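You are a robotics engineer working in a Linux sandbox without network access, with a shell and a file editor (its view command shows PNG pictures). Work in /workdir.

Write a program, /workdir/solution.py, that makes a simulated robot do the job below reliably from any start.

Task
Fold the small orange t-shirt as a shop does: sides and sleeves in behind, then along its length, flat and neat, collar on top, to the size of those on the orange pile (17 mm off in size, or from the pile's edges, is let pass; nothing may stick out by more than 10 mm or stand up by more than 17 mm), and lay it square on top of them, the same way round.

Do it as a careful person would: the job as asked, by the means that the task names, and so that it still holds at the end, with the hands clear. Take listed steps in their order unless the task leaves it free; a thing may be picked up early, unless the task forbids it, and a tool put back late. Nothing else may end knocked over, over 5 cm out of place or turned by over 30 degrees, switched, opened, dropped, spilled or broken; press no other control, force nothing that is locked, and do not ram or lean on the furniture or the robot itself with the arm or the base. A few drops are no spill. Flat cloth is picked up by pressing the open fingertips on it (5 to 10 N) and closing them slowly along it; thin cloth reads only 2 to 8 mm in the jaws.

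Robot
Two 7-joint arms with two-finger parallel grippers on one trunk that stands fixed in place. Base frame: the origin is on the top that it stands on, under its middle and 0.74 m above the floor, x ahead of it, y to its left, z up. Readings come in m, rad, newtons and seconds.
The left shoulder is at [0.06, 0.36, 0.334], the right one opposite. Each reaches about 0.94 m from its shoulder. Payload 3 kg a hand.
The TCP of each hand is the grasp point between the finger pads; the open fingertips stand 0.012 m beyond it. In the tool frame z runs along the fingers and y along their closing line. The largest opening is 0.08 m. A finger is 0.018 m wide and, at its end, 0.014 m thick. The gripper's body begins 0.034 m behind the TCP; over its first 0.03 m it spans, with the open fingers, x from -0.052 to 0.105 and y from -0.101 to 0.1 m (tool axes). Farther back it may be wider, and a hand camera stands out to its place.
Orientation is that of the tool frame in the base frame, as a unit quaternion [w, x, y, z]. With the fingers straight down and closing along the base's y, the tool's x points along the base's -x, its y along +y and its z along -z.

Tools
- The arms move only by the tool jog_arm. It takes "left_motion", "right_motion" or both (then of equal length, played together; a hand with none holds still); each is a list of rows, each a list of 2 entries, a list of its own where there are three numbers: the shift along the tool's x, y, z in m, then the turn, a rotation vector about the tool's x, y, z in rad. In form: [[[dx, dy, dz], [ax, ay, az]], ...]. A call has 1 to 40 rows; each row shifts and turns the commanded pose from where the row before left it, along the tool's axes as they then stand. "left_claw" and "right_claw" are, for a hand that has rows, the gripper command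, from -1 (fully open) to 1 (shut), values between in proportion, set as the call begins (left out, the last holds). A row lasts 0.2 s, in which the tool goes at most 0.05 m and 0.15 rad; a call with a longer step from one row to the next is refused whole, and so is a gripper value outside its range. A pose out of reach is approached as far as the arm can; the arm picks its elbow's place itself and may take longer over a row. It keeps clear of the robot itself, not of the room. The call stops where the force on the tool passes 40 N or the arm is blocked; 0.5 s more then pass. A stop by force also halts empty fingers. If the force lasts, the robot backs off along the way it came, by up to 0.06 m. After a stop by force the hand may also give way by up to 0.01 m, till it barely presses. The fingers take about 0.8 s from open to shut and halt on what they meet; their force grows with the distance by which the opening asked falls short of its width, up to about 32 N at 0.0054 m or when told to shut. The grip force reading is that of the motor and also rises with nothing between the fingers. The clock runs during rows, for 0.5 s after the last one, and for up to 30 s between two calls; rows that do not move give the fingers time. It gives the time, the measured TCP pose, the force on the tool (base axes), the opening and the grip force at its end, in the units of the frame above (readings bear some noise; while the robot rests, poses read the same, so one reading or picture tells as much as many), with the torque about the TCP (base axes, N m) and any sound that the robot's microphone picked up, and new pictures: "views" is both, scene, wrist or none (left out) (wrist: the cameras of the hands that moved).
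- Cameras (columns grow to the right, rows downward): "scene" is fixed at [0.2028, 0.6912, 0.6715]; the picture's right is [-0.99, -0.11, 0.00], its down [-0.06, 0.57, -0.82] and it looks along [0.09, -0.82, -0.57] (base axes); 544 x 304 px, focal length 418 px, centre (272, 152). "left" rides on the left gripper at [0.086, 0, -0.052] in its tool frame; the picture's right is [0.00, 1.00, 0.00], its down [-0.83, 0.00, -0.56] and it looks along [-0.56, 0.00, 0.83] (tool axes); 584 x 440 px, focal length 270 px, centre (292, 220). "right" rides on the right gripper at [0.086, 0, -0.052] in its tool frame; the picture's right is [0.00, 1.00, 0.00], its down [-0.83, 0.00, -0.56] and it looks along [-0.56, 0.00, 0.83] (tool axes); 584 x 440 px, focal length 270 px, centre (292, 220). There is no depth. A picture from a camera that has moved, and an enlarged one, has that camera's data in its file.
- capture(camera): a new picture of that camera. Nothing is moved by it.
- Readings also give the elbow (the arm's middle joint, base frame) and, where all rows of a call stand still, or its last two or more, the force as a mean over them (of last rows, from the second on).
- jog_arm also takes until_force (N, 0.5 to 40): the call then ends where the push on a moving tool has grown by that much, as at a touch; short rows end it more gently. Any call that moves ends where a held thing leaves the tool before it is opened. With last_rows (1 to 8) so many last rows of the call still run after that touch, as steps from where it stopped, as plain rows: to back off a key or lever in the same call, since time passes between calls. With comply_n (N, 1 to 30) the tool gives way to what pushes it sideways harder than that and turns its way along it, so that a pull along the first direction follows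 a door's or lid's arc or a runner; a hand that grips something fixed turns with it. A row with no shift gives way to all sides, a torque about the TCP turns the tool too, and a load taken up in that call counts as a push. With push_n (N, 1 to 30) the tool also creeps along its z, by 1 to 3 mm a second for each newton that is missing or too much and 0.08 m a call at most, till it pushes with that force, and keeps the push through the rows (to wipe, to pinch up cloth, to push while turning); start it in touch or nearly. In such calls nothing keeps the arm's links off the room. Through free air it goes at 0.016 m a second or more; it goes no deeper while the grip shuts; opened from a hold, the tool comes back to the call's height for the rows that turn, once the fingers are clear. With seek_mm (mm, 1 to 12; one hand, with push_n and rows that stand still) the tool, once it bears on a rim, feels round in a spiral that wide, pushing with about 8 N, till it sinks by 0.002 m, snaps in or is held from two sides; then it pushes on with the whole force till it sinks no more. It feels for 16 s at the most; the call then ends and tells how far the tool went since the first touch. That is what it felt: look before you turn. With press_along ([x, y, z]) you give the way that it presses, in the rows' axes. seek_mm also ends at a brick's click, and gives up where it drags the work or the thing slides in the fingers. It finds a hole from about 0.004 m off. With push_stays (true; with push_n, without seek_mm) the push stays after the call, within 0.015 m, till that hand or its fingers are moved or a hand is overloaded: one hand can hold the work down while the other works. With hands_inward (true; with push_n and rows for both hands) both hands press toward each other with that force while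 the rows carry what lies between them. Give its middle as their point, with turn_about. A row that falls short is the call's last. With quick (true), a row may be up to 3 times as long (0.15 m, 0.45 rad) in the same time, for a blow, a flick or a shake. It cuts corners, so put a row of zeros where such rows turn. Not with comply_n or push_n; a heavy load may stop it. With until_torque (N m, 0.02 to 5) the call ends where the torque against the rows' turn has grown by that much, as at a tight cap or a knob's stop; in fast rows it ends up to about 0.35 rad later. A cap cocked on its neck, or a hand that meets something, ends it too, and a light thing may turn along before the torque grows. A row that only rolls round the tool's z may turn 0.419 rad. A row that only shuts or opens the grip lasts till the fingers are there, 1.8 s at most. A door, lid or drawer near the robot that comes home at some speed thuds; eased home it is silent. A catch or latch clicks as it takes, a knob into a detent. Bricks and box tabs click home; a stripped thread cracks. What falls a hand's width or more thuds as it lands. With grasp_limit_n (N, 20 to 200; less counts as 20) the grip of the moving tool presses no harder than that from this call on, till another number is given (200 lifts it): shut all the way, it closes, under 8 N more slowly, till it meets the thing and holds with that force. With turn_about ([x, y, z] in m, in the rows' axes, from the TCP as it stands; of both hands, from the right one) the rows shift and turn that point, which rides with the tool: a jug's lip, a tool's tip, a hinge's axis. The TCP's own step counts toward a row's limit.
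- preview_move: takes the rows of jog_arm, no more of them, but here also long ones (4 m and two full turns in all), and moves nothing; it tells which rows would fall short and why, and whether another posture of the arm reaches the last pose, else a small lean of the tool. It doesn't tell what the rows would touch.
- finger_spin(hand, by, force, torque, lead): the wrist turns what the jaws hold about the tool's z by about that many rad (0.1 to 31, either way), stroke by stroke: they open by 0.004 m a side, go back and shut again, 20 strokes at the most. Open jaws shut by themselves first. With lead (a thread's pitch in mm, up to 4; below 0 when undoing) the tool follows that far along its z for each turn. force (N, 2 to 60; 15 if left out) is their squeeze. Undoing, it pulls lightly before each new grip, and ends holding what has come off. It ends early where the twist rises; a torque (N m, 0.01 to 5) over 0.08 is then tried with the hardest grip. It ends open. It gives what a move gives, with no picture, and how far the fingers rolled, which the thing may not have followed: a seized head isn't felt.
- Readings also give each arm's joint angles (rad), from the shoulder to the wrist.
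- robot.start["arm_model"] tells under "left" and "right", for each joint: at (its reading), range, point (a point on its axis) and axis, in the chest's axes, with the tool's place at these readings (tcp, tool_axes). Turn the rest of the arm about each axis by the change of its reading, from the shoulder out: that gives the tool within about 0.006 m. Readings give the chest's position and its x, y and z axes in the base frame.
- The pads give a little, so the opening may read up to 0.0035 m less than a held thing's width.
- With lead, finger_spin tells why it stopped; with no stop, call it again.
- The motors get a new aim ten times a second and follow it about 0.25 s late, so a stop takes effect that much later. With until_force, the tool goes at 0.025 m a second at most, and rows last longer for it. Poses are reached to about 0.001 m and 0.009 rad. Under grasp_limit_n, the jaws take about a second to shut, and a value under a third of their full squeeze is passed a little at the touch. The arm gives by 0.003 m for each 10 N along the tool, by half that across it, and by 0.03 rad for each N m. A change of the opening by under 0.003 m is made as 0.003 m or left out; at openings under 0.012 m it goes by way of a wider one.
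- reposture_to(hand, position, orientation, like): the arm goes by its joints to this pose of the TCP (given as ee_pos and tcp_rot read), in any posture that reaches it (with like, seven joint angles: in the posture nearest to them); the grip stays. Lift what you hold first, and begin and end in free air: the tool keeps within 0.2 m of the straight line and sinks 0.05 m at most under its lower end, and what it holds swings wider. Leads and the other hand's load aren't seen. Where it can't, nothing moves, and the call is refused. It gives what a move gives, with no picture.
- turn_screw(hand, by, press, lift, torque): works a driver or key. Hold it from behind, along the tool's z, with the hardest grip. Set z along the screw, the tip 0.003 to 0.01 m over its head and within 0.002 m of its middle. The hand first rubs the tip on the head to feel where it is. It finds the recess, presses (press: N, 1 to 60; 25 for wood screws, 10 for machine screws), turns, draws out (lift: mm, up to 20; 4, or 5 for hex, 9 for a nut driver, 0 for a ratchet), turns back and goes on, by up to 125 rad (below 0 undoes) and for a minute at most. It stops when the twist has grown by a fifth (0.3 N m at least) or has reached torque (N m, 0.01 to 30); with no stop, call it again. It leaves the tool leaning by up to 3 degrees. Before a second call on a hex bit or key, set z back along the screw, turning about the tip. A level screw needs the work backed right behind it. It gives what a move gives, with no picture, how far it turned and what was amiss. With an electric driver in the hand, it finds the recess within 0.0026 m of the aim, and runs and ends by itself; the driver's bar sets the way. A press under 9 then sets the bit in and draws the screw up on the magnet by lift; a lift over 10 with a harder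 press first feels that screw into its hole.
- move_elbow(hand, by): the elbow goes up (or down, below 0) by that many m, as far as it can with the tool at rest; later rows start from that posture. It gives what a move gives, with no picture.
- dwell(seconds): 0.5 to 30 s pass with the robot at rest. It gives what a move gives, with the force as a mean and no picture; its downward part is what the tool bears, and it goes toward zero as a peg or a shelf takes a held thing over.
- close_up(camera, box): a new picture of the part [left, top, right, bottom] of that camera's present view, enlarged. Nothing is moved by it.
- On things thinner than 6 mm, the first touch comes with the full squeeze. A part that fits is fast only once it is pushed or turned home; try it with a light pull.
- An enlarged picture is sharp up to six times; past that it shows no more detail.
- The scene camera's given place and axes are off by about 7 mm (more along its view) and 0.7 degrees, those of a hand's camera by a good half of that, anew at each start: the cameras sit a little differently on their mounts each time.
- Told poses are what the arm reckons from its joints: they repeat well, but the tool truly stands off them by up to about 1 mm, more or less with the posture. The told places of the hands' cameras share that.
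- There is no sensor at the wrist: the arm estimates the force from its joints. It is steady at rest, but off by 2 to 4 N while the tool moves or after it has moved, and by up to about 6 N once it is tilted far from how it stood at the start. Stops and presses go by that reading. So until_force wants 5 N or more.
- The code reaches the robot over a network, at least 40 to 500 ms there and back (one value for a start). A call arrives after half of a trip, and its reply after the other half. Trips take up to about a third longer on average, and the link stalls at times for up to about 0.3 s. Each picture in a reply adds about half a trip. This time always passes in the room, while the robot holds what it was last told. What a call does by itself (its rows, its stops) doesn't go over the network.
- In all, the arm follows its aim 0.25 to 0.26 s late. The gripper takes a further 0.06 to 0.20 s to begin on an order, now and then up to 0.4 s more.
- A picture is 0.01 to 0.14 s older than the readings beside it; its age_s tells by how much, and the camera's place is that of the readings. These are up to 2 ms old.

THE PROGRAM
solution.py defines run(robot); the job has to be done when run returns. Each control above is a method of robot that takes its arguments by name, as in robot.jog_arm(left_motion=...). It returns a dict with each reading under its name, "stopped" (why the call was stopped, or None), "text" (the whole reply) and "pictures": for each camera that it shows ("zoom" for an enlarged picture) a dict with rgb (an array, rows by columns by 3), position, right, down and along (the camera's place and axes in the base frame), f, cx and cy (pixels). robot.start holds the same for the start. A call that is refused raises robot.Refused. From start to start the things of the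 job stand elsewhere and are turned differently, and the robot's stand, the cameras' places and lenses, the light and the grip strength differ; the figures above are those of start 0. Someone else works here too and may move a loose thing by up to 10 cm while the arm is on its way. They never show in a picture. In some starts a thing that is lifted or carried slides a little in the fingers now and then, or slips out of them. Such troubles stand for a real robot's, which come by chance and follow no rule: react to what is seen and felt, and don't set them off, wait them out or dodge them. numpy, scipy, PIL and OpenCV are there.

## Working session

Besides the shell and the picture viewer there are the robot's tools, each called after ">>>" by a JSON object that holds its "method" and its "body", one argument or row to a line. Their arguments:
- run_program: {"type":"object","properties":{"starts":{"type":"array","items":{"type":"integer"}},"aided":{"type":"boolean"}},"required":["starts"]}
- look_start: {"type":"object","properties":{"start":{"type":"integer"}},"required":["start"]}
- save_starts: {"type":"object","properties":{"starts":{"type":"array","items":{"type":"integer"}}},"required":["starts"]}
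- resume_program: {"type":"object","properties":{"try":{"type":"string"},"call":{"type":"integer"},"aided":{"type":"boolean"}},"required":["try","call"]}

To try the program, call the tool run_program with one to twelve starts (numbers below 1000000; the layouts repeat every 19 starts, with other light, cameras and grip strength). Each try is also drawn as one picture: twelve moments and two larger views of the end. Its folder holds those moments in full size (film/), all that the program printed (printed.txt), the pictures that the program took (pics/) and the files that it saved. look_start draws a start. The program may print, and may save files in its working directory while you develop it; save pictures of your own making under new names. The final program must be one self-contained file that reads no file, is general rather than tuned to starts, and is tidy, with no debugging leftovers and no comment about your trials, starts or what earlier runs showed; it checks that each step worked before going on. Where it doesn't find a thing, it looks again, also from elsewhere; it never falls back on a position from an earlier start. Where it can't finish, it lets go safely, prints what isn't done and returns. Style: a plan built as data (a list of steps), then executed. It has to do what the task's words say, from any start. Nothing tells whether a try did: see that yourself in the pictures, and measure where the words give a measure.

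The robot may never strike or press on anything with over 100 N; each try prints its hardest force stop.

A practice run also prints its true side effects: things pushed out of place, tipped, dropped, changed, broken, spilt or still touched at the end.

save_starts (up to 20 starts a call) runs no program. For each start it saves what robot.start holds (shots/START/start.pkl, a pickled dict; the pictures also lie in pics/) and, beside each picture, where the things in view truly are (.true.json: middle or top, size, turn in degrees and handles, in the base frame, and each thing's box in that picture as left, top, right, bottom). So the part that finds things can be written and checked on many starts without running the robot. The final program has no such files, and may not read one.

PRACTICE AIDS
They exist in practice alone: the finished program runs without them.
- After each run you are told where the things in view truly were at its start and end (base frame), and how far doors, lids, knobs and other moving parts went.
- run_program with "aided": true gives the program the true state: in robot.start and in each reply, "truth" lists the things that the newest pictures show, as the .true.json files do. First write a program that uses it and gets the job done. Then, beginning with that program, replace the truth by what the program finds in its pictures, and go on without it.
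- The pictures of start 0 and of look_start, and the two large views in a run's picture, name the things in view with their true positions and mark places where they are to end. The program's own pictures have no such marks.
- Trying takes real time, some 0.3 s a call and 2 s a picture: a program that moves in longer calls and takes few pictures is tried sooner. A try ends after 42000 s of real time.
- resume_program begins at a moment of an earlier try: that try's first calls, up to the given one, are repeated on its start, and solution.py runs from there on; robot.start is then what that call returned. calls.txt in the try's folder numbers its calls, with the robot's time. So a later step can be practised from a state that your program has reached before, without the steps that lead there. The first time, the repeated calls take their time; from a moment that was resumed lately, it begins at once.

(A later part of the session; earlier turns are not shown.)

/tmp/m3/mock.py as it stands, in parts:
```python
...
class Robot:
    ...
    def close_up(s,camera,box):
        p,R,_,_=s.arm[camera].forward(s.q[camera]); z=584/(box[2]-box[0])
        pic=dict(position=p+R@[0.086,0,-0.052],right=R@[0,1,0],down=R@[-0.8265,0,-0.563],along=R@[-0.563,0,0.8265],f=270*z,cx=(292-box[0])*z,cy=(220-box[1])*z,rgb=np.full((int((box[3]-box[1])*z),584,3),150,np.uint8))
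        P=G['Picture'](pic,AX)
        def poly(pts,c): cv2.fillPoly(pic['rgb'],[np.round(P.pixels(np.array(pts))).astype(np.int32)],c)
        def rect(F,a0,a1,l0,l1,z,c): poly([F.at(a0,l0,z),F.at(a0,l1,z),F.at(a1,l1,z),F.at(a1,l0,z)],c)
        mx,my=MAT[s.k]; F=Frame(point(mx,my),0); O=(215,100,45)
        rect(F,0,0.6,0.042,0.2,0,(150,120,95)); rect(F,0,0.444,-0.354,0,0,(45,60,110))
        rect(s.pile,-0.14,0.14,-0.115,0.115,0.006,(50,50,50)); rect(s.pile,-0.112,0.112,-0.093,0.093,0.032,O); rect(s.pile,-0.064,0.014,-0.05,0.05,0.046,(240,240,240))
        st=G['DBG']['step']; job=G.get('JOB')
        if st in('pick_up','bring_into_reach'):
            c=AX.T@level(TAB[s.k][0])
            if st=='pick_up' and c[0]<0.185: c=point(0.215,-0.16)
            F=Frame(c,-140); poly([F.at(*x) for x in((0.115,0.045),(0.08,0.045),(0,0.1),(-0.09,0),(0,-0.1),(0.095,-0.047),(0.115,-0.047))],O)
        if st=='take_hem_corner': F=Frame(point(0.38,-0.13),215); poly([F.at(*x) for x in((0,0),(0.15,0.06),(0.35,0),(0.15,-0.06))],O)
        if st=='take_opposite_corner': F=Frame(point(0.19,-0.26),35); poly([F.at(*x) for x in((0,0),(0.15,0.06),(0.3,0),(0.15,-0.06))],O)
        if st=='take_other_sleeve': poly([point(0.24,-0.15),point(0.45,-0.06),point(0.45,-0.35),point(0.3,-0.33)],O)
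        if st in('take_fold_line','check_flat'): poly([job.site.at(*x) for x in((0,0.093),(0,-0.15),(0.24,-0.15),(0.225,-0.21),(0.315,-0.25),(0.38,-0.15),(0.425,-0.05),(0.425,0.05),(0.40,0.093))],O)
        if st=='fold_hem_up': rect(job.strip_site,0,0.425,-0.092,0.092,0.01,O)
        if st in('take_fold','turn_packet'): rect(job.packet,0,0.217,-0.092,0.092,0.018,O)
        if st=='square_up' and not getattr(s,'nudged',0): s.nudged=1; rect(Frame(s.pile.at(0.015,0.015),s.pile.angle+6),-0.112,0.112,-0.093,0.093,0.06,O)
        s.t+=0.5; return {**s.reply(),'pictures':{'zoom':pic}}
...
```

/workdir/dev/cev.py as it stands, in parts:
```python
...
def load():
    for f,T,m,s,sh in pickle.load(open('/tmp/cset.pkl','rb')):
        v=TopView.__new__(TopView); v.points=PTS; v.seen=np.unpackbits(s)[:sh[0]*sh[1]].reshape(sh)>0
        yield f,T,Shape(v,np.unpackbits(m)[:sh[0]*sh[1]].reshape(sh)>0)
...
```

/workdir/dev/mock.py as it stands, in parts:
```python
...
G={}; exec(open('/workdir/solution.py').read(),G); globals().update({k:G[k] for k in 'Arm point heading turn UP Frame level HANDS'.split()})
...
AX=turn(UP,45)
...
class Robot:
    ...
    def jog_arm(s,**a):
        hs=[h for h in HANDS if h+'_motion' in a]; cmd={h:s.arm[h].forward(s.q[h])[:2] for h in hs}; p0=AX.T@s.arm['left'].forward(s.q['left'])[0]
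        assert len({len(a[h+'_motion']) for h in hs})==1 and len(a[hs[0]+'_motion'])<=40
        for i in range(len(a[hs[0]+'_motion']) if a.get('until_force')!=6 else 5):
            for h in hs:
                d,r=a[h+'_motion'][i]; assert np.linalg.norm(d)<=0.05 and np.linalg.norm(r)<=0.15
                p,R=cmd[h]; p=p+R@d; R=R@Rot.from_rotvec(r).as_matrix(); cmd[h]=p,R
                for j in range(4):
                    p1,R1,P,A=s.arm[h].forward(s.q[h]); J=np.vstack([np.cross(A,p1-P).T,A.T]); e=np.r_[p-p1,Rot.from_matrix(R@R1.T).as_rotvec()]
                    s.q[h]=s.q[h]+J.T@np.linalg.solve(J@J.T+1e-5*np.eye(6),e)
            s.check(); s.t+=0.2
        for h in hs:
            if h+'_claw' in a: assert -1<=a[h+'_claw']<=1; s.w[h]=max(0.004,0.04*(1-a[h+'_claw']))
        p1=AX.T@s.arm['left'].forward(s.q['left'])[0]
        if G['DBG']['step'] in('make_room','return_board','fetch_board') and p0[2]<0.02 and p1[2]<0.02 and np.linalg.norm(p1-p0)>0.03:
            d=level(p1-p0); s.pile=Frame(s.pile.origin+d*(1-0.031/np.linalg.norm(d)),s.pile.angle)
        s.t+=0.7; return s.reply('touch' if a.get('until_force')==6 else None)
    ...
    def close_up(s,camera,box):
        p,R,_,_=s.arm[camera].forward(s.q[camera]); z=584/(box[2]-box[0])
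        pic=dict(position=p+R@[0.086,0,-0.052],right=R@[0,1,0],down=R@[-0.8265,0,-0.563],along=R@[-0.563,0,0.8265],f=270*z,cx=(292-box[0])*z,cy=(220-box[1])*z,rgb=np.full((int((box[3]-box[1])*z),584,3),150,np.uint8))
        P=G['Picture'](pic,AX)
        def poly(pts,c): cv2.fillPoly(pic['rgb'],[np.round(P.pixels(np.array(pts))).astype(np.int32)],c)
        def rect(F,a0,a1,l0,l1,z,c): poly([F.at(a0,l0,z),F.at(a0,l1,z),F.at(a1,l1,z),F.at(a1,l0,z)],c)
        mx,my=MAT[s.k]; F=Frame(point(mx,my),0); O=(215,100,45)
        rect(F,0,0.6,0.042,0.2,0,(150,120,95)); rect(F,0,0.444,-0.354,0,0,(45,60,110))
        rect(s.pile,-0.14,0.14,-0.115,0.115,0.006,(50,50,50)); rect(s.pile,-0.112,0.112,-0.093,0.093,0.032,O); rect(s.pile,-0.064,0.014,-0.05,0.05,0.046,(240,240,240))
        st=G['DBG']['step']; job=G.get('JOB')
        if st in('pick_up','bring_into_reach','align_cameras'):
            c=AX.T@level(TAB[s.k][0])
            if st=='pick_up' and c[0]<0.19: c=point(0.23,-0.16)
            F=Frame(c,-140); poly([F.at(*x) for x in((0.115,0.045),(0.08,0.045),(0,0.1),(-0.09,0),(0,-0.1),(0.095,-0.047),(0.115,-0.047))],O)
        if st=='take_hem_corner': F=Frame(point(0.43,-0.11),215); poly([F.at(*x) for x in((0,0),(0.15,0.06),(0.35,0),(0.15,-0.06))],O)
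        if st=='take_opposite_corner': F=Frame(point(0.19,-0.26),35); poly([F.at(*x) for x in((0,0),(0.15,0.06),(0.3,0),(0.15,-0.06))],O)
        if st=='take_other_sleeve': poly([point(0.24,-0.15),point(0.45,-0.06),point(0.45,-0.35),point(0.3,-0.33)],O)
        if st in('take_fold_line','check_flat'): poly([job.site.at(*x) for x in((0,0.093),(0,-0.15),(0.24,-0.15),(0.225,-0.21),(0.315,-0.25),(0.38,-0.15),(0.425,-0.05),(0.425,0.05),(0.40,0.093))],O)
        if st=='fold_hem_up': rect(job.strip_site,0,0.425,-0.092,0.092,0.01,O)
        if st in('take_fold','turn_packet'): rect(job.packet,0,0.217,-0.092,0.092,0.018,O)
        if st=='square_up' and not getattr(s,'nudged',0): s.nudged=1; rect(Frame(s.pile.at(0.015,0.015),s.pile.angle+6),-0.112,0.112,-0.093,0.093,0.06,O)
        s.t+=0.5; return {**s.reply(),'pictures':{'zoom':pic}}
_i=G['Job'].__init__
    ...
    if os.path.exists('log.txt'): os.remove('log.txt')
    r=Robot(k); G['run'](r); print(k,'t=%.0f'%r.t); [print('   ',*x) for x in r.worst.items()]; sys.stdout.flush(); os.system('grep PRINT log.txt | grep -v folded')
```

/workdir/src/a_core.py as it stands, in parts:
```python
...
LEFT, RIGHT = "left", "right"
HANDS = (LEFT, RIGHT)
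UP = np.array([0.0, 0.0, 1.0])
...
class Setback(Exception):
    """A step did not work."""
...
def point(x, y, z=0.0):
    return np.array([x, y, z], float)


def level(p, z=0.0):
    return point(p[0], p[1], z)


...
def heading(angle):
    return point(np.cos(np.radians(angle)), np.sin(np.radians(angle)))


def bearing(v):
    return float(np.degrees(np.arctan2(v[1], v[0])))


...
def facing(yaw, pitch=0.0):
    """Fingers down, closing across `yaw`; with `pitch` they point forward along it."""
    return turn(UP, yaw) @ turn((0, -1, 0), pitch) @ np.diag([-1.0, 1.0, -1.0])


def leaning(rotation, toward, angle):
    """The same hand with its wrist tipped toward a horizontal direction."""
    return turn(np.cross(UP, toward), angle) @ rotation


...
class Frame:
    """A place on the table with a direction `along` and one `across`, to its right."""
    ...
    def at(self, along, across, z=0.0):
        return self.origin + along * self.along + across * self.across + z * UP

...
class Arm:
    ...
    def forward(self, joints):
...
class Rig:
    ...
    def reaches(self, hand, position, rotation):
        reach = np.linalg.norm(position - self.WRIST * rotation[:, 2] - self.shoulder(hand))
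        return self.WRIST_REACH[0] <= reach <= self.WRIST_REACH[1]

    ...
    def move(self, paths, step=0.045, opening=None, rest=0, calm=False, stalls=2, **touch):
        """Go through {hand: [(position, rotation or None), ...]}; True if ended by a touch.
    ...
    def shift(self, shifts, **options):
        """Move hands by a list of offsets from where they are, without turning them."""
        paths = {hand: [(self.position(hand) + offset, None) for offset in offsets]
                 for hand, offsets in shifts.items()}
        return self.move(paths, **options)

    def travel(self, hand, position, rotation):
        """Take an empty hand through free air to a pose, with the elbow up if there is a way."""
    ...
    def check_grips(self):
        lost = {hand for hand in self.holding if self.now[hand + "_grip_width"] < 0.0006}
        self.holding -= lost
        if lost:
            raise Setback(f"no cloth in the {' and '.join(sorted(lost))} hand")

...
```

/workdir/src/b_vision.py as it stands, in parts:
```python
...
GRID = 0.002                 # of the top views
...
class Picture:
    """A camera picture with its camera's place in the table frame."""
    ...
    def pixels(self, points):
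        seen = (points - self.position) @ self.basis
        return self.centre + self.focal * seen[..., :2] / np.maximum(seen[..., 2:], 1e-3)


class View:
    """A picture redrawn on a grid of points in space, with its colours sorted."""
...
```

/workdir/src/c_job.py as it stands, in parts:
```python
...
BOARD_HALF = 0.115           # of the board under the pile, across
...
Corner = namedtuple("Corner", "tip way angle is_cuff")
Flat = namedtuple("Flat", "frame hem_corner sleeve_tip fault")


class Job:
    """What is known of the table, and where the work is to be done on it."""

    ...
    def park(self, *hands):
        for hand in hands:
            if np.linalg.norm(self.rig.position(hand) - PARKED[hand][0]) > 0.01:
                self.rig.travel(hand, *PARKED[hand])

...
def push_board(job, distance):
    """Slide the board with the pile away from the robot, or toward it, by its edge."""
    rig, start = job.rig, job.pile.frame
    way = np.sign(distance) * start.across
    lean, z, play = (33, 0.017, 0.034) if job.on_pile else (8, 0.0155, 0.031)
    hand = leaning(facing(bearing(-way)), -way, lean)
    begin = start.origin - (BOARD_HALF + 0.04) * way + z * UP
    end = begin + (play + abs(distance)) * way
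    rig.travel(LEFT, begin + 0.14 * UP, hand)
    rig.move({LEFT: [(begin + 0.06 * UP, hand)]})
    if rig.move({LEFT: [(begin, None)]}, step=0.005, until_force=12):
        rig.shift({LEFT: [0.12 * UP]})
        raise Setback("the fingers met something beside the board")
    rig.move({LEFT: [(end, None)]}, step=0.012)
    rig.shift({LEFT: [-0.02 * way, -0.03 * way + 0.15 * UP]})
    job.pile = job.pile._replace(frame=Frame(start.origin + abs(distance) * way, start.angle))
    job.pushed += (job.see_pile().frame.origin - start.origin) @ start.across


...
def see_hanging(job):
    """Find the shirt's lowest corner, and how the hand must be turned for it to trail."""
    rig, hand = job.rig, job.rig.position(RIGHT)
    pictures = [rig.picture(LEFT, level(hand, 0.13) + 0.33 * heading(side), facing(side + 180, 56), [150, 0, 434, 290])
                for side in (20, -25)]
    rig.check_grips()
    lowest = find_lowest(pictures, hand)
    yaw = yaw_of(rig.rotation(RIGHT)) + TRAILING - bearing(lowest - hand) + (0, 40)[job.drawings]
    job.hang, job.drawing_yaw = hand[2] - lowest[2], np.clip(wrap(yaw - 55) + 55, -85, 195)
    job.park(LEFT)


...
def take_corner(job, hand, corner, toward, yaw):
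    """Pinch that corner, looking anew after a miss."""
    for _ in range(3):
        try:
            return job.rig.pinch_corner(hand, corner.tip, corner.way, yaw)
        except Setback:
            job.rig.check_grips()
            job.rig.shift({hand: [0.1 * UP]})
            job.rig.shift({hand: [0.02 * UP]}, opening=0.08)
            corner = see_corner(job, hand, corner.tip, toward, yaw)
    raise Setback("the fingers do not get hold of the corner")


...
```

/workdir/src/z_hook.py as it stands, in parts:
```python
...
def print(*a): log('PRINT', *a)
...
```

```bash
cd /workdir && python3 - <<'E'
p='src/c_job.py'; s=open(p).read()
s=s.replace('''            job.rig.check_grips()
            job.rig.shift({hand: [0.1 * UP]})''','''            if job.rig.holding != set(HANDS) - {hand}:
                raise
            job.rig.shift({hand: [0.1 * UP]})''')
s=s.replace('''sleeve_tip fault")



''','''sleeve_tip fault")


''')
open(p,'w').write(s)
p='dev/mock.py'; s=open(p).read()
s=s.replace("""        if st=='square_up' and not getattr(s,'nudged',0): s.nudged=1; rect(Frame(s.pile.at(0.015,0.015),s.pile.angle+6),-0.112,0.112,-0.093,0.093,0.06,O)
""","""        if st=='check_pile':
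            s.n=getattr(s,'n',0)+1
            if s.n<3: rect(s.pile,0.02,0.1,-0.115,0.115,0.06,O)
            if s.n==3: G['pat_down'](job,s.pile.at(-0.1,-0.08,0.087))
        if st=='see_hanging':
            H=G['HANGING']; a=[-80,10,100,190][s.k%4]; poly([H,H+point(0.03,-0.05,-0.3),H+0.06*heading(a)-0.51*UP,H+point(-0.03,0.07,-0.3)],O)
""").replace("point(0.23,-0.16)","point(0.205,-0.16)").replace("c[0]<0.19","c[0]<0.185")
s=s.replace("if st in('pick_up'","if st=='see_hanging': pic['rgb'][:]=150\n        if st in('pick_up'")
open(p,'w').write(s)
E
src/mk.sh z_hook.py && time python3 dev/mock.py 0 1 2 3 5 7 9 11 15 17 18 2>&1 | cut -c1-220
```

```text
  elbow left lay_doubled [-0.24 -1.47  0.79  2.59  0.83  1.86  0.77] [ 1.08 -0.86  0.    2.68 -0.    1.32  1.7 ]
0 t=475
    ('pick_up', 'rlim') (-0.706, 33, [0.14, -0.19, 0.22], [3.57, 0.53, -2.37, 2.81, 0.38, 0.69, -1.08])
    ('hang_up', 'rlim') (-0.645, 34, [0.19, -0.17, 0.35], [3.51, 0.58, -2.45, 2.49, 0.29, 1.04, -1.08])
    ('lay_flat', 'rpole') (0.001, 78, [0.23, 0.04, 0.15], [1.7, 0.26, -0.26, 2.31, 1.07, 0.43, -0.13])
    ('lay_folded', 'rpole') (-0.057, 94, [0.14, 0.0, 0.02], [1.97, 0.49, -0.38, 2.41, 1.75, 0.38, -3.81])
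    ('lay_folded', 'rlim') (-0.165, 94, [0.14, 0.0, 0.02], [1.97, 0.49, -0.38, 2.41, 1.75, 0.38, -3.81])
    ('check_flat', 'rpole') (-0.033, 96, [0.14, 0.0, 0.14], [2.07, 0.09, -0.51, 2.6, 1.08, 0.3, -3.22])
    ('fold_hem_up', 'arms') (0.002, 118, [0.54, -0.32, 0.03], [0.74, 1.05, 0.01, 1.22, -0.01, 0.88, -1.6])
    ('turn_packet', 'arms') (0.002, 130, [0.28, -0.29, 0.08], [0.35, 0.37, 0.41, 2.4, -0.35, 0.43, -1.41])
    ('take_fold', 'arms') (0.0, 148, [0.19, -0.12, 0.04], [1.23, 0.35, -0.05, 2.53, -0.3, 0.33, 0.69])
    ('lay_on_pile', 'arms') (0.0, 151, [0.19, -0.14, 0.05], [1.12, 0.32, 0.02, 2.57, -0.23, 0.28, 0.58])
1 t=1185
    ('pick_up', 'rlim') (-0.867, 232, [0.15, -0.19, 0.23], [3.73, 0.46, -2.56, 2.82, 0.22, 0.59, -0.94])
    ('hang_up', 'rlim') (-0.83, 763, [0.2, -0.17, 0.35], [3.69, 0.51, -2.62, 2.51, 0.16, 0.95, -0.96])
PRINT Could not find its lowest corner: the shirt is not seen to hang from the hand.
PRINT Could not find its lowest corner: the shirt is not seen to hang from the hand.
PRINT Could not find its lowest corner: the shirt is not seen to hang from the hand.
PRINT Could not find its lowest corner: the shirt is not seen to hang from the hand.
PRINT Could not find its lowest corner: the shirt is not seen to hang from the hand.
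PRINT Could not find its lowest corner: the shirt is not seen to hang from the hand.
PRINT Could not find its lowest corner: the shirt is not seen to hang from the hand.
PRINT Could not find its lowest corner: the shirt is not seen to hang from the hand.
PRINT Could not find its lowest corner: the shirt is not seen to hang from the hand.
PRINT Could not find its lowest corner: the shirt is not seen to hang from the hand.
PRINT Could not find its lowest corner: the shirt is not seen to hang from the hand.
PRINT Could not find its lowest corner: the shirt is not seen to hang from the hand.
PRINT Could not find its lowest corner: the shirt is not seen to hang from the hand.
PRINT Could not find its lowest corner: the shirt is not seen to hang from the hand.
PRINT Could not find its lowest corner: the shirt is not seen to hang from the hand.
PRINT Could not find its lowest corner: the shirt is not seen to hang from the hand.
PRINT Could not find its lowest corner: the shirt is not seen to hang from the hand.
PRINT Could not find its lowest corner: the shirt is not seen to hang from the hand.
PRINT Could not find its lowest corner: the shirt is not seen to hang from the hand.
PRINT Could not find its lowest corner: the shirt is not seen to hang from the hand.
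PRINT Could not find its lowest corner: the shirt is not seen to hang from the hand.
2 t=1183
PRINT Could not find its lowest corner: the shirt is not seen to hang from the hand.
PRINT Could not find its lowest corner: the shirt is not seen to hang from the hand.
PRINT Could not find its lowest corner: the shirt is not seen to hang from the hand.
PRINT Could not find its lowest corner: the shirt is not seen to hang from the hand.
PRINT Could not find its lowest corner: the shirt is not seen to hang from the hand.
PRINT Could not find its lowest corner: the shirt is not seen to hang from the hand.
PRINT Could not find its lowest corner: the shirt is not seen to hang from the hand.
PRINT Could not find its lowest corner: the shirt is not seen to hang from the hand.
PRINT Could not find its lowest corner: the shirt is not seen to hang from the hand.
PRINT Could not find its lowest corner: the shirt is not seen to hang from the hand.
PRINT Could not find its lowest corner: the shirt is not seen to hang from the hand.
PRINT Could not find its lowest corner: the shirt is not seen to hang from the hand.
PRINT Could not find its lowest corner: the shirt is not seen to hang from the hand.
PRINT Could not find its lowest corner: the shirt is not seen to hang from the hand.
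PRINT Could not find its lowest corner: the shirt is not seen to hang from the hand.
PRINT Could not find its lowest corner: the shirt is not seen to hang from the hand.
PRINT Could not find its lowest corner: the shirt is not seen to hang from the hand.
PRINT Could not find its lowest corner: the shirt is not seen to hang from the hand.
PRINT Could not find its lowest corner: the shirt is not seen to hang from the hand.
PRINT Could not find its lowest corner: the shirt is not seen to hang from the hand.
PRINT Could not find its lowest corner: the shirt is not seen to hang from the hand.
  elbow left lay_doubled [-0.26 -1.5   0.79  2.58  0.84  1.89  0.75] [ 1.08 -0.86  0.    2.68  0.    1.32  1.7 ]
3 t=463
    ('lay_folded', 'rlim') (-0.264, 1449, [0.14, -0.03, 0.02], [1.91, 0.46, -0.39, 2.47, 1.77, 0.39, -3.91])
    ('lay_folded', 'rpole') (-0.029, 1449, [0.14, -0.03, 0.02], [1.91, 0.46, -0.39, 2.47, 1.77, 0.39, -3.91])
    ('check_flat', 'rpole') (-0.004, 1451, [0.14, -0.03, 0.14], [1.98, 0.02, -0.5, 2.67, 1.05, 0.3, -3.28])
    ('fold_hem_up', 'arms') (0.002, 1473, [0.54, -0.36, 0.03], [0.69, 1.05, 0.02, 1.2, -0.02, 0.88, -1.65])
    ('turn_packet', 'arms') (0.002, 1485, [0.28, -0.29, 0.08], [0.34, 0.37, 0.41, 2.4, -0.36, 0.43, -1.41])
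    ('take_fold', 'arms') (0.0, 1503, [0.19, -0.12, 0.04], [1.23, 0.35, -0.05, 2.53, -0.3, 0.33, 0.69])
    ('lay_on_pile', 'arms') (0.001, 1506, [0.19, -0.14, 0.05], [1.12, 0.32, 0.02, 2.57, -0.23, 0.28, 0.58])
5 t=1183
PRINT Could not find its lowest corner: the shirt is not seen to hang from the hand.
PRINT Could not find its lowest corner: the shirt is not seen to hang from the hand.
PRINT Could not find its lowest corner: the shirt is not seen to hang from the hand.
PRINT Could not find its lowest corner: the shirt is not seen to hang from the hand.
PRINT Could not find its lowest corner: the shirt is not seen to hang from the hand.
PRINT Could not find its lowest corner: the shirt is not seen to hang from the hand.
PRINT Could not find its lowest corner: the shirt is not seen to hang from the hand.
PRINT Could not find its lowest corner: the shirt is not seen to hang from the hand.
PRINT Could not find its lowest corner: the shirt is not seen to hang from the hand.
PRINT Could not find its lowest corner: the shirt is not seen to hang from the hand.
PRINT Could not find its lowest corner: the shirt is not seen to hang from the hand.
PRINT Could not find its lowest corner: the shirt is not seen to hang from the hand.
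PRINT Could not find its lowest corner: the shirt is not seen to hang from the hand.
PRINT Could not find its lowest corner: the shirt is not seen to hang from the hand.
PRINT Could not find its lowest corner: the shirt is not seen to hang from the hand.
PRINT Could not find its lowest corner: the shirt is not seen to hang from the hand.
PRINT Could not find its lowest corner: the shirt is not seen to hang from the hand.
PRINT Could not find its lowest corner: the shirt is not seen to hang from the hand.
PRINT Could not find its lowest corner: the shirt is not seen to hang from the hand.
PRINT Could not find its lowest corner: the shirt is not seen to hang from the hand.
PRINT Could not find its lowest corner: the shirt is not seen to hang from the hand.
  elbow left lay_doubled [-0.27 -1.5   0.79  2.58  0.84  1.89  0.75] [ 1.08 -0.86  0.    2.68  0.    1.32  1.7 ]
  no IK return_board right [ 0.431 -0.12   0.167]
  no IK return_board left [ 0.443 -0.012  0.157]
7 t=489
    ('lay_flat', 'rpole') (-0.003, 2210, [0.23, 0.05, 0.15], [1.7, 0.27, -0.25, 2.29, 1.07, 0.43, -0.11])
    ('lay_folded', 'rpole') (-0.063, 2226, [0.14, 0.01, 0.02], [1.98, 0.5, -0.38, 2.39, 1.75, 0.37, -3.79])
    ('lay_folded', 'rlim') (-0.144, 2226, [0.14, 0.01, 0.02], [1.98, 0.5, -0.38, 2.39, 1.75, 0.37, -3.79])
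    ('check_flat', 'rpole') (-0.039, 2228, [0.14, 0.01, 0.14], [2.08, 0.1, -0.51, 2.59, 1.08, 0.3, -3.21])
    ('fold_hem_up', 'arms') (0.002, 2249, [0.46, -0.31, 0.02], [0.75, 0.86, 0.01, 1.58, -0.01, 0.81, -1.59])
    ('turn_packet', 'arms') (0.002, 2259, [0.17, -0.24, 0.07], [0.94, 0.14, -0.01, 2.76, 0.0, 0.24, 0.14])
    ('take_fold', 'arms') (0.0, 2280, [0.19, -0.12, 0.04], [1.23, 0.35, -0.05, 2.53, -0.3, 0.33, 0.69])
    ('lay_on_pile', 'arms') (0.001, 2283, [0.19, -0.14, 0.05], [1.12, 0.32, 0.02, 2.57, -0.23, 0.28, 0.58])
    ('return_board', 'llim') (-0.413, 2341, [0.44, -0.01, 0.02], [-1.41, -0.72, 2.24, 2.75, 3.28, 0.19, 1.31])
9 t=1185
PRINT Could not find its lowest corner: the shirt is not seen to hang from the hand.
PRINT Could not find its lowest corner: the shirt is not seen to hang from the hand.
PRINT Could not find its lowest corner: the shirt is not seen to hang from the hand.
PRINT Could not find its lowest corner: the shirt is not seen to hang from the hand.
PRINT Could not find its lowest corner: the shirt is not seen to hang from the hand.
PRINT Could not find its lowest corner: the shirt is not seen to hang from the hand.
PRINT Could not find its lowest corner: the shirt is not seen to hang from the hand.
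PRINT Could not find its lowest corner: the shirt is not seen to hang from the hand.
PRINT Could not find its lowest corner: the shirt is not seen to hang from the hand.
PRINT Could not find its lowest corner: the shirt is not seen to hang from the hand.
PRINT Could not find its lowest corner: the shirt is not seen to hang from the hand.
PRINT Could not find its lowest corner: the shirt is not seen to hang from the hand.
PRINT Could not find its lowest corner: the shirt is not seen to hang from the hand.
PRINT Could not find its lowest corner: the shirt is not seen to hang from the hand.
PRINT Could not find its lowest corner: the shirt is not seen to hang from the hand.
PRINT Could not find its lowest corner: the shirt is not seen to hang from the hand.
PRINT Could not find its lowest corner: the shirt is not seen to hang from the hand.
PRINT Could not find its lowest corner: the shirt is not seen to hang from the hand.
PRINT Could not find its lowest corner: the shirt is not seen to hang from the hand.
PRINT Could not find its lowest corner: the shirt is not seen to hang from the hand.
PRINT Could not find its lowest corner: the shirt is not seen to hang from the hand.
  elbow left lay_doubled [-0.26 -1.5   0.79  2.58  0.84  1.89  0.75] [ 1.08 -0.86  0.    2.68 -0.    1.32  1.69]
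11 t=487
    ('lay_folded', 'rlim') (-0.264, 3013, [0.14, -0.03, 0.02], [1.9, 0.46, -0.39, 2.47, 1.77, 0.39, -3.91])
    ('lay_folded', 'rpole') (-0.028, 3013, [0.14, -0.03, 0.02], [1.9, 0.46, -0.39, 2.47, 1.77, 0.39, -3.91])
    ('check_flat', 'rpole') (-0.004, 3015, [0.14, -0.03, 0.14], [1.98, 0.02, -0.5, 2.67, 1.05, 0.3, -3.28])
    ('fold_hem_up', 'arms') (0.002, 3037, [0.54, -0.36, 0.03], [0.69, 1.05, 0.02, 1.2, -0.02, 0.88, -1.65])
    ('turn_packet', 'arms') (0.002, 3049, [0.28, -0.29, 0.08], [0.34, 0.37, 0.41, 2.4, -0.36, 0.43, -1.41])
    ('take_fold', 'arms') (0.0, 3067, [0.19, -0.12, 0.04], [1.23, 0.35, -0.05, 2.53, -0.3, 0.33, 0.69])
    ('lay_on_pile', 'arms') (0.0, 3070, [0.19, -0.14, 0.05], [1.12, 0.32, 0.02, 2.57, -0.23, 0.28, 0.58])
  elbow left lay_doubled [-0.26 -1.5   0.79  2.58  0.84  1.89  0.76] [ 1.08 -0.86  0.    2.68 -0.    1.32  1.7 ]
15 t=488
    ('lay_flat', 'rpole') (-0.001, 3206, [0.23, 0.05, 0.15], [1.7, 0.27, -0.26, 2.3, 1.07, 0.43, -0.12])
    ('lay_folded', 'rpole') (-0.06, 3222, [0.14, 0.01, 0.02], [1.98, 0.5, -0.38, 2.4, 1.75, 0.38, -3.8])
    ('lay_folded', 'rlim') (-0.155, 3222, [0.14, 0.01, 0.02], [1.98, 0.5, -0.38, 2.4, 1.75, 0.38, -3.8])
    ('check_flat', 'rpole') (-0.036, 3224, [0.14, 0.01, 0.14], [2.07, 0.09, -0.51, 2.6, 1.08, 0.3, -3.22])
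    ('fold_hem_up', 'arms') (0.002, 3246, [0.54, -0.32, 0.03], [0.75, 1.04, 0.01, 1.22, -0.01, 0.88, -1.59])
    ('turn_packet', 'arms') (0.002, 3258, [0.28, -0.29, 0.08], [0.35, 0.37, 0.41, 2.4, -0.35, 0.43, -1.41])
    ('take_fold', 'arms') (0.0, 3276, [0.19, -0.12, 0.04], [1.23, 0.35, -0.05, 2.53, -0.3, 0.33, 0.69])
    ('lay_on_pile', 'arms') (0.0, 3279, [0.19, -0.14, 0.05], [1.12, 0.32, 0.02, 2.57, -0.23, 0.28, 0.59])
17 t=1181
PRINT Could not find its lowest corner: the shirt is not seen to hang from the hand.
PRINT Could not find its lowest corner: the shirt is not seen to hang from the hand.
PRINT Could not find its lowest corner: the shirt is not seen to hang from the hand.
PRINT Could not find its lowest corner: the shirt is not seen to hang from the hand.
PRINT Could not find its lowest corner: the shirt is not seen to hang from the hand.
PRINT Could not find its lowest corner: the shirt is not seen to hang from the hand.
PRINT Could not find its lowest corner: the shirt is not seen to hang from the hand.
PRINT Could not find its lowest corner: the shirt is not seen to hang from the hand.
PRINT Could not find its lowest corner: the shirt is not seen to hang from the hand.
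PRINT Could not find its lowest corner: the shirt is not seen to hang from the hand.
PRINT Could not find its lowest corner: the shirt is not seen to hang from the hand.
PRINT Could not find its lowest corner: the shirt is not seen to hang from the hand.
PRINT Could not find its lowest corner: the shirt is not seen to hang from the hand.
PRINT Could not find its lowest corner: the shirt is not seen to hang from the hand.
PRINT Could not find its lowest corner: the shirt is not seen to hang from the hand.
PRINT Could not find its lowest corner: the shirt is not seen to hang from the hand.
PRINT Could not find its lowest corner: the shirt is not seen to hang from the hand.
PRINT Could not find its lowest corner: the shirt is not seen to hang from the hand.
PRINT Could not find its lowest corner: the shirt is not seen to hang from the hand.
PRINT Could not find its lowest corner: the shirt is not seen to hang from the hand.
PRINT Could not find its lowest corner: the shirt is not seen to hang from the hand.
18 t=1196
    ('pick_up', 'rlim') (-0.698, 4484, [0.14, -0.19, 0.22], [3.56, 0.54, -2.36, 2.81, 0.39, 0.7, -1.09])
    ('hang_up', 'rlim') (-0.636, 4485, [0.19, -0.17, 0.35], [3.5, 0.58, -2.44, 2.49, 0.29, 1.05, -1.08])
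PRINT Could not find its lowest corner: the shirt is not seen to hang from the hand.
PRINT Could not find its lowest corner: the shirt is not seen to hang from the hand.
PRINT Could not find its lowest corner: the shirt is not seen to hang from the hand.
PRINT Could not find its lowest corner: the shirt is not seen to hang from the hand.
PRINT Could not find its lowest corner: the shirt is not seen to hang from the hand.
PRINT Could not find its lowest corner: the shirt is not seen to hang from the hand.
PRINT Could not find its lowest corner: the shirt is not seen to hang from the hand.
PRINT Could not find its lowest corner: the shirt is not seen to hang from the hand.
PRINT Could not find its lowest corner: the shirt is not seen to hang from the hand.
PRINT Could not find its lowest corner: the shirt is not seen to hang from the hand.
PRINT Could not find its lowest corner: the shirt is not seen to hang from the hand.
PRINT Could not find its lowest corner: the shirt is not seen to hang from the hand.
PRINT Could not find its lowest corner: the shirt is not seen to hang from the hand.
PRINT Could not find its lowest corner: the shirt is not seen to hang from the hand.
PRINT Could not find its lowest corner: the shirt is not seen to hang from the hand.
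PRINT Could not find its lowest corner: the shirt is not seen to hang from the hand.
PRINT Could not find its lowest corner: the shirt is not seen to hang from the hand.
PRINT Could not find its lowest corner: the shirt is not seen to hang from the hand.
PRINT Could not find its lowest corner: the shirt is not seen to hang from the hand.
PRINT Could not find its lowest corner: the shirt is not seen to hang from the hand.
PRINT Could not find its lowest corner: the shirt is not seen to hang from the hand.
real	1m12.345s
user	1m11.448s
sys	0m1.962s
```

```bash
cd /workdir && python3 - <<'E'
p='src/c_job.py'; s=open(p).read()
i=s.index('    hand = leaning(facing(bearing(-way))'); j=s.index('    job.pile = job.pile._replace')
s=s[:i]+'''    rotation = leaning(facing(bearing(-way)), -way, lean)
    begin = start.origin - (BOARD_HALF + 0.04) * way + z * UP
    end = begin + (play + abs(distance)) * way
    hand, other = HANDS if rig.holding or rig.reaches(LEFT, begin + 0.14 * UP, rotation) else (RIGHT, LEFT)
    if not rig.holding:
        job.park(other)
    rig.travel(hand, begin + 0.14 * UP, rotation)
    rig.move({hand: [(begin + 0.06 * UP, rotation)]})
    if rig.move({hand: [(begin, None)]}, step=0.005, until_force=12):
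        rig.shift({hand: [0.12 * UP]})
        raise Setback("the fingers met something beside the board")
    rig.move({hand: [(end, None)]}, step=0.012)
    rig.shift({hand: [-0.02 * way, -0.03 * way + 0.15 * UP]})
    if hand == RIGHT:
        job.park(RIGHT)
'''+s[j:]
open(p,'w').write(s)
p='dev/mock.py'; s=open(p).read()
s=s.replace("cv2.fillPoly(pic['rgb'],[np.round(P.pixels(np.array(pts))).astype(np.int32)],c)","cv2.fillPoly(pic['rgb'],[f(np.round(P.pixels(np.array(pts))).astype(np.int32))],c)").replace("def poly(pts,c):","def poly(pts,c,f=lambda x:x):")
s=s.replace("H+point(-0.03,0.07,-0.3)],O)","H+point(-0.03,0.07,-0.3)],O,cv2.convexHull)")
s=s.replace("p0=AX.T@s.arm['left'].forward(s.q['left'])[0]","p0=AX.T@s.arm[hs[0]].forward(s.q[hs[0]])[0]").replace("p1=AX.T@s.arm['left'].forward(s.q['left'])[0]","p1=AX.T@s.arm[hs[0]].forward(s.q[hs[0]])[0]")
s=s.replace("grep -v folded'","grep -v folded | uniq -c | head -5'")
open(p,'w').write(s)
E
src/mk.sh z_hook.py && time python3 dev/mock.py 1 2 5 7 9 15 17 18 2>&1 | cut -c1-220 | grep -v "'arms') (0.00\?[0-9]*,\|lay_folded\|check_flat\|lay_doubled"
```

```text
1 t=1185
    ('pick_up', 'rlim') (-0.867, 27, [0.15, -0.19, 0.23], [3.73, 0.46, -2.56, 2.82, 0.22, 0.59, -0.94])
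    ('hang_up', 'rlim') (-0.83, 558, [0.2, -0.17, 0.35], [3.69, 0.51, -2.62, 2.51, 0.16, 0.95, -0.96])
     21 PRINT Could not find its lowest corner: the shirt is not seen to hang from the hand.
2 t=1183
     21 PRINT Could not find its lowest corner: the shirt is not seen to hang from the hand.
5 t=1183
     21 PRINT Could not find its lowest corner: the shirt is not seen to hang from the hand.
  no IK return_board right [ 0.431 -0.12   0.167]
7 t=496
    ('lay_flat', 'rpole') (-0.003, 1806, [0.23, 0.05, 0.15], [1.7, 0.27, -0.25, 2.29, 1.07, 0.43, -0.11])
9 t=1185
     21 PRINT Could not find its lowest corner: the shirt is not seen to hang from the hand.
15 t=488
    ('lay_flat', 'rpole') (-0.001, 2595, [0.23, 0.05, 0.15], [1.7, 0.27, -0.26, 2.3, 1.07, 0.43, -0.12])
17 t=1181
     21 PRINT Could not find its lowest corner: the shirt is not seen to hang from the hand.
18 t=1196
    ('pick_up', 'rlim') (-0.698, 3873, [0.14, -0.19, 0.22], [3.56, 0.54, -2.36, 2.81, 0.39, 0.7, -1.09])
    ('hang_up', 'rlim') (-0.636, 3874, [0.19, -0.17, 0.35], [3.5, 0.58, -2.44, 2.49, 0.29, 1.05, -1.08])
     21 PRINT Could not find its lowest corner: the shirt is not seen to hang from the hand.
real	0m59.609s
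user	0m58.577s
sys	0m1.950s
```

```bash
cd /workdir && ls /tmp/mock/*hanging* | tail -2; python3 - <<'E'
import pickle,glob,numpy as np
G={}; exec(open('/workdir/src/a_core.py').read()+open('/workdir/src/b_vision.py').read(),G); globals().update(G)
fs=sorted(glob.glob('/tmp/mock/*hanging*'),key=lambda f:int(f.split('/')[-1].split('_')[0]))[-2:]
hand=point(0.15,-0.28,0.63)
sideways, z = np.meshgrid(np.arange(-0.16, 0.16, GRID), hand[2] - np.arange(0.24, 0.55, GRID), indexing="ij")
for f in fs:
    d=pickle.load(open(f,'rb')); P=Picture(d['pic'],d['axes'])
    side = heading(bearing(hand - P.position) + 90)
    v = View(P, level(hand) + sideways[..., None] * side + z[..., None] * UP)
    print(P.position,d['hands'],v.seen.mean(),v.orange.sum()*GRID**2)
E
```

```text
/tmp/mock/98_see_hanging.pkl
/tmp/mock/99_see_hanging.pkl
[ 0.46006684 -0.16713659  0.12999996] {'left': array([ 0.37436634, -0.19832903,  0.17221912]), 'right': array([ 0.14996825, -0.28000333,  0.62997667])} 0.4423076923076923 0.002996
[ 0.44904985 -0.41946572  0.12999985] {'left': array([ 0.36639405, -0.38092271,  0.17221898]), 'right': array([ 0.14996825, -0.28000333,  0.62997667])} 0.4423076923076923 0.001508
```

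```bash
cd /workdir && sed -i 's/\[150, 0, 434, 290\]/[150, 160, 434, 440]/' src/c_job.py && src/mk.sh z_hook.py && time python3 dev/mock.py 1 2 5 9 17 18 2>&1 | cut -c1-220 | grep -v "'arms') (0.00\?[0-9]*,\|lay_folded\|check_flat\|lay_doubled"; grep -A1 "lowest" /tmp/mock/log.txt
```

```text
1 t=464
    ('pick_up', 'rlim') (-0.867, 27, [0.15, -0.19, 0.23], [3.73, 0.46, -2.56, 2.82, 0.22, 0.59, -0.94])
    ('hang_up', 'rlim') (-0.83, 28, [0.2, -0.17, 0.35], [3.69, 0.51, -2.62, 2.51, 0.16, 0.95, -0.96])
    ('lay_flat', 'rpole') (-0.001, 72, [0.23, 0.05, 0.15], [1.7, 0.26, -0.25, 2.3, 1.07, 0.43, -0.12])
  no IK fetch_board right [ 0.888 -0.28   0.156]
  no IK fetch_board right [ 0.888 -0.28   0.156]
  elbow right fetch_board [-61.56  -5.19 -46.45 -16.52 -38.36  -4.7   -5.77] [-0.53 -0.65  0.    2.23 -1.14  2.33  1.01]
  no IK fetch_board right [ 0.888 -0.28   0.156]
  elbow right fetch_board [-39.1   11.48  -3.77 -74.9  -20.9  -15.72 125.31] True
  elbow right fetch_board [-175.64   19.16   67.11 -177.17  -57.25   48.33  185.  ] [ 1.16 -0.91  0.    2.52 -0.42  1.65 -0.43]
  no IK fetch_board right [ 0.888 -0.28   0.156]
  elbow right fetch_board [104.4   13.16  29.74 119.85  99.75 -36.92  -9.29] True
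  elbow right fetch_board [ 89.45 -16.47  16.19 127.47  52.81 -60.4   56.71] [ 1.02  0.43  0.    1.84 -0.07  0.88  0.57]
  no IK fetch_board right [ 0.888 -0.28   0.156]
  no IK fetch_board right [ 0.888 -0.28   0.156]
  no IK fetch_board right [ 0.888 -0.28   0.156]
  no IK fetch_board right [ 0.888 -0.28   0.156]
  no IK fetch_board right [ 0.888 -0.28   0.156]
  elbow right fetch_board [ -4.43  52.61  -7.82   9.15 -32.16  60.25  59.42] True
  no IK fetch_board right [ 0.888 -0.28   0.156]
  elbow right fetch_board [-49.72 -23.07  90.54  32.53  34.91  40.17 -36.86] [ 0.86  0.92  0.    1.12 -0.23  1.49  0.79]
  elbow right fetch_board [ 31.45  21.16 -50.69 -32.38  -0.95  -4.13  37.06] [ 0.18  0.66  0.    1.84 -1.08  1.49  0.31]
  no IK fetch_board right [ 0.888 -0.28   0.156]
  elbow right fetch_board [  0.91 -27.01  71.38  25.37  -9.21  53.24 -56.18] True
  elbow right fetch_board [  4.28 -26.83  70.3   25.91 -10.5   51.64 -56.54] [0.71 1.07 0.   0.84 0.02 0.84 0.29]
  no IK fetch_board right [ 0.888 -0.28   0.156]
  no IK fetch_board right [ 0.888 -0.28   0.156]
  elbow right fetch_board [ 89.77  13.98  -8.17  30.12 -36.03 -12.37   8.27] True
  elbow right fetch_board [143.46  26.65  20.19  24.57 -52.2  -24.62  -5.36] True
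  no IK fetch_board right [ 0.888 -0.28   0.156]
  elbow right fetch_board [-105.74   10.26   57.16   45.33    8.22   27.79  -39.93] True
  elbow right fetch_board [-77.86  81.3  -10.49  81.97 107.45  57.81 -25.63] [ 0.34  0.12  0.    0.65 -0.16  1.08 -0.38]
  no IK fetch_board right [ 0.888 -0.28   0.156]
  elbow right fetch_board [ 11.88   4.83 -33.8  -31.42  38.83  -3.74  -3.13] True
  no IK fetch_board right [ 0.888 -0.28   0.156]
  elbow right fetch_board [  -9.35   36.63  121.95  -26.09   20.83   84.06 -118.77] [ 0.73 -0.49  0.    1.91  0.37  1.7  -0.27]
  elbow right fetch_board [  8.78 -47.59  11.36   6.55  20.19  -6.49  12.7 ] True
  no IK fetch_board right [ 0.888 -0.28   0.156]
  elbow right fetch_board [ 105.59   60.02   16.69 -114.1    60.36   19.94    7.45] True
  no IK fetch_board right [ 0.888 -0.28   0.156]
  no IK fetch_board right [ 0.888 -0.28   0.156]
  no IK fetch_board right [ 0.888 -0.28   0.156]
  elbow right fetch_board [ 50.9   78.96 171.31 180.76 139.39  17.32  -5.03] True
  elbow right fetch_board [ 38.01 121.39 134.06 188.7  168.53  52.93  20.79] [0.46 1.54 0.   0.68 0.64 2.47 1.46]
  no IK fetch_board right [ 0.888 -0.28   0.156]
2 t=965
    ('fetch_board', 'rlim') (-191.799, 582, [-0.83, -0.81, 0.35], [-5.1, 80.17, 136.63, 194.84, 169.51, 14.19, 13.44])
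    ('fetch_board', 'rpole') (-0.085, 392, [-0.03, -0.06, 0.15], [11.45, 5.91, 2.94, 8.53, 12.45, 7.99, 11.37])
    ('fetch_board', 'arms') (-0.103, 534, [0.39, 0.36, 0.61], [161.74, 5.19, 47.2, 44.29, 99.3, 62.93, 102.53])
     21 PRINT Could not bring the pile within reach: a hand did not get to its place.
  no IK fetch_board right [ 0.886 -0.245  0.156]
  elbow right fetch_board [-31.57 -14.77  20.46  -0.67 -20.97  -7.64 -24.71] True
  elbow right fetch_board [-83.89 -26.27  27.97  -5.41 -31.11 -11.88 -25.42] [ 0.78  1.11  0.    0.88 -0.07  0.67 -0.15]
  no IK fetch_board right [ 0.886 -0.246  0.156]
  elbow right fetch_board [   1.83  119.11   -4.79 -204.85  -42.52   18.77    7.62] True
  no IK fetch_board right [ 0.886 -0.245  0.156]
  elbow right fetch_board [  82.14  -21.03   71.91 -119.45   31.96   10.35 -124.58] True
  no IK fetch_board right [ 0.886 -0.246  0.156]
  elbow right fetch_board [ 26.88   4.65   1.39  25.72 -27.51  28.74  12.58] [-1.6   0.79  0.    1.09 -0.05  2.54 -2.12]
  elbow right fetch_board [-79.23 -11.19   7.42 -23.77  64.51 -55.18  19.93] True
  no IK fetch_board right [ 0.886 -0.245  0.156]
  elbow right fetch_board [ 10.94  14.61   2.66  -1.95 -22.62 -10.28 -11.1 ] True
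  elbow right fetch_board [ 85.92  27.89 -36.13  -8.29 -44.51 -14.12 -98.15] [ 2.68  0.11  0.    2.97  0.54  2.8  -3.57]
  no IK fetch_board right [ 0.886 -0.246  0.156]
  elbow right fetch_board [-101.96   58.91   14.63  -66.24  -73.87   27.67   -0.6 ] [-0.16 -1.16  0.    2.91 -1.25  1.73  1.38]
  elbow right fetch_board [ 0.86  1.24 -0.28  0.55  0.26  1.12 -0.25] [ 0.77  1.21  0.    0.58 -0.03  1.1  -0.19]
  no IK fetch_board right [ 0.886 -0.245  0.156]
  no IK fetch_board right [ 0.886 -0.246  0.156]
  no IK fetch_board right [ 0.886 -0.245  0.156]
  no IK fetch_board right [ 0.886 -0.246  0.156]
  no IK fetch_board right [ 0.886 -0.245  0.156]
  elbow right fetch_board [ 160.12  -15.42   14.02  -51.24   88.86  -12.49 -108.54] [1.09 1.14 0.   1.99 2.79 0.89 1.99]
5 t=889
    ('fetch_board', 'rlim') (-323.984, 763, [0.09, -0.21, 0.34], [-107.13, 122.68, 147.03, -323.88, 4.9, 71.2, -31.22])
    ('fetch_board', 'rpole') (-0.091, 749, [-0.02, -0.1, 0.71], [-3.22, -11.38, 4.13, 33.14, -32.04, -4.2, 22.45])
    ('fetch_board', 'arms') (-0.059, 753, [0.34, 0.31, 0.31], [-17.3, 83.29, -42.12, -125.05, -12.55, 55.41, -22.46])
     11 PRINT Could not bring the pile within reach: a hand did not get to its place.
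     10 PRINT Could not bring the pile within reach: the pile is not in view.
9 t=489
17 t=4085
18 t=505
    ('pick_up', 'rlim') (-0.698, 3119, [0.14, -0.19, 0.22], [3.56, 0.54, -2.36, 2.81, 0.39, 0.7, -1.09])
    ('hang_up', 'rlim') (-0.636, 3120, [0.19, -0.17, 0.35], [3.5, 0.58, -2.44, 2.49, 0.29, 1.05, -1.08])
   lowest [-0.014  0.055 -0.491] 104
STEP draw_out call 3136 t=121 real 44 ('r', 0.004)
real	0m47.778s
user	0m47.658s
sys	0m0.880s
```

```bash
cd /workdir && python3 - <<'E'
p='src/c_job.py'; s=open(p).read()
s=s.replace('''    hand, other = HANDS if rig.holding or rig.reaches(LEFT, begin + 0.14 * UP, rotation) else (RIGHT, LEFT)
    if not rig.holding:
        job.park(other)
''','''    hand = LEFT
    if job.on_pile and distance > 0 and not rig.reaches(LEFT, begin + 0.14 * UP, rotation):
        hand = RIGHT
        job.park(LEFT)
''')
open(p,'w').write(s)
E
src/mk.sh z_hook.py && time python3 dev/mock.py 2 5 7 17 2>&1 | cut -c1-220 | grep -v "'arms') (0.00\?[0-9]*,\|lay_folded\|check_flat\|lay_doubled" | head -30; grep -v "pic \|pinch\|touch" /tmp/mock/log.txt | sed -n 1,70p | cut -c1-150
```

```text
2 t=496
5 t=488
  no IK return_board right [ 0.431 -0.12   0.167]
7 t=496
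    ('lay_flat', 'rpole') (-0.003, 492, [0.23, 0.05, 0.15], [1.7, 0.27, -0.25, 2.29, 1.07, 0.43, -0.11])
17 t=4085
STEP survey call 631 t=0 real 13
STEP align_cameras call 636 t=13 real 13
   shift [0.    0.002]
   shift [ 0.    -0.002]
STEP bring_into_reach call 645 t=35 real 14
STEP pick_up call 647 t=40 real 14
STEP hang_up call 659 t=62 real 14 ('r', 0.004)
STEP make_room call 660 t=66 real 14 ('r', 0.004)
STEP see_hanging call 670 t=92 real 14 ('r', 0.004)
   lowest [ 0.052  0.01  -0.493] 11
STEP draw_out call 675 t=105 real 14 ('r', 0.004)
STEP take_hem_corner call 678 t=118 real 14 ('r', 0.004)
   corner [ 0.42  -0.114  0.   ] 37 angle 61 cuff False span 0.393 yaw 85
STEP lay_doubled call 686 t=130 real 14 ('l', 0.004) ('r', 0.004)
   elbow 688 [ 1.08 -0.86  0.    2.68 -0.    1.32  1.69]
STEP take_other_sleeve call 694 t=145 real 14 ('l', 0.004)
   corner [ 0.242 -0.152  0.   ] 155 angle 111 cuff False span 0.246 yaw 85
STEP lay_flat call 702 t=157 real 14 ('l', 0.004) ('r', 0.004)
STEP take_fold_line call 707 t=173 real 14
   flat [ 0.526 -0.15   0.   ] 171.0 [ 0.004 -0.167] [ 0.31  -0.265] 
STEP lay_folded call 716 t=194 real 15 ('l', 0.004) ('r', 0.004)
STEP check_flat call 721 t=208 real 15
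   flat [ 0.526 -0.15   0.   ] 171.0 [ 0.004 -0.167] [ 0.31  -0.265] 
STEP take_free_side call 724 t=217 real 15
STEP fold_second_side call 730 t=229 real 15 ('l', 0.004) ('r', 0.004)
STEP fold_hem_up call 734 t=239 real 15
   strip [ 0.47  -0.289  0.   ] 180.0 [0.424 0.182]
PRINT Could not fold it along its length: the sides are folded to a width of 0.182 m.
STEP pick_up call 744 t=257 real 15
STEP hang_up call 756 t=279 real 15 ('r', 0.004)
STEP make_room call 757 t=283 real 15 ('r', 0.004)
STEP see_hanging call 757 t=283 real 15 ('r', 0.004)
   lowest [ 0.052  0.01  -0.493] 11
STEP draw_out call 762 t=296 real 15 ('r', 0.004)
STEP take_hem_corner call 765 t=309 real 15 ('r', 0.004)
   corner [ 0.42  -0.114  0.   ] 37 angle 61 cuff False span 0.393 yaw 85
STEP lay_doubled call 773 t=321 real 15 ('l', 0.004) ('r', 0.004)
   elbow 775 [ 1.08 -0.86  0.    2.68 -0.    1.32  1.69]
STEP take_other_sleeve call 781 t=336 real 15 ('l', 0.004)
   corner [ 0.242 -0.152  0.   ] 155 angle 111 cuff False span 0.246 yaw 85
STEP lay_flat call 789 t=348 real 16 ('l', 0.004) ('r', 0.004)
STEP take_fold_line call 794 t=364 real 16
   flat [ 0.526 -0.15   0.   ] 171.0 [ 0.004 -0.167] [ 0.31  -0.265] 
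STEP lay_folded call 803 t=385 real 16 ('l', 0.004) ('r', 0.004)
STEP check_flat call 808 t=399 real 16
   flat [ 0.526 -0.15   0.   ] 171.0 [ 0.004 -0.167] [ 0.31  -0.265] 
STEP take_free_side call 811 t=408 real 16
STEP fold_second_side call 817 t=420 real 16 ('l', 0.004) ('r', 0.004)
STEP fold_hem_up call 821 t=431 real 16
   strip [ 0.47  -0.289  0.   ] 180.0 [0.424 0.182]
PRINT Could not fold it along its length: the sides are folded to a width of 0.182 m.
STEP pick_up call 831 t=448 real 16
STEP hang_up call 843 t=470 real 16 ('r', 0.004)
STEP make_room call 844 t=474 real 16 ('r', 0.004)
STEP see_hanging call 844 t=474 real 16 ('r', 0.004)
   lowest [ 0.052  0.01  -0.493] 11
STEP draw_out call 849 t=487 real 16 ('r', 0.004)
STEP take_hem_corner call 852 t=500 real 16 ('r', 0.004)
   corner [ 0.42  -0.114  0.   ] 37 angle 61 cuff False span 0.393 yaw 85
STEP lay_doubled call 860 t=512 real 17 ('l', 0.004) ('r', 0.004)
   elbow 862 [ 1.08 -0.86  0.    2.68 -0.    1.32  1.69]
STEP take_other_sleeve call 868 t=527 real 17 ('l', 0.004)
   corner [ 0.242 -0.152  0.   ] 155 angle 111 cuff False span 0.246 yaw 85
STEP lay_flat call 876 t=539 real 17 ('l', 0.004) ('r', 0.004)
STEP take_fold_line call 881 t=555 real 17
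   flat [ 0.526 -0.15   0.   ] 171.0 [ 0.004 -0.167] [ 0.31  -0.265] 
STEP lay_folded call 890 t=576 real 17 ('l', 0.004) ('r', 0.004)
STEP check_flat call 895 t=590 real 17
   flat [ 0.526 -0.15   0.   ] 171.0 [ 0.004 -0.167] [ 0.31  -0.265] 
STEP take_free_side call 898 t=599 real 17
real	0m38.771s
user	0m38.488s
sys	0m0.865s
```

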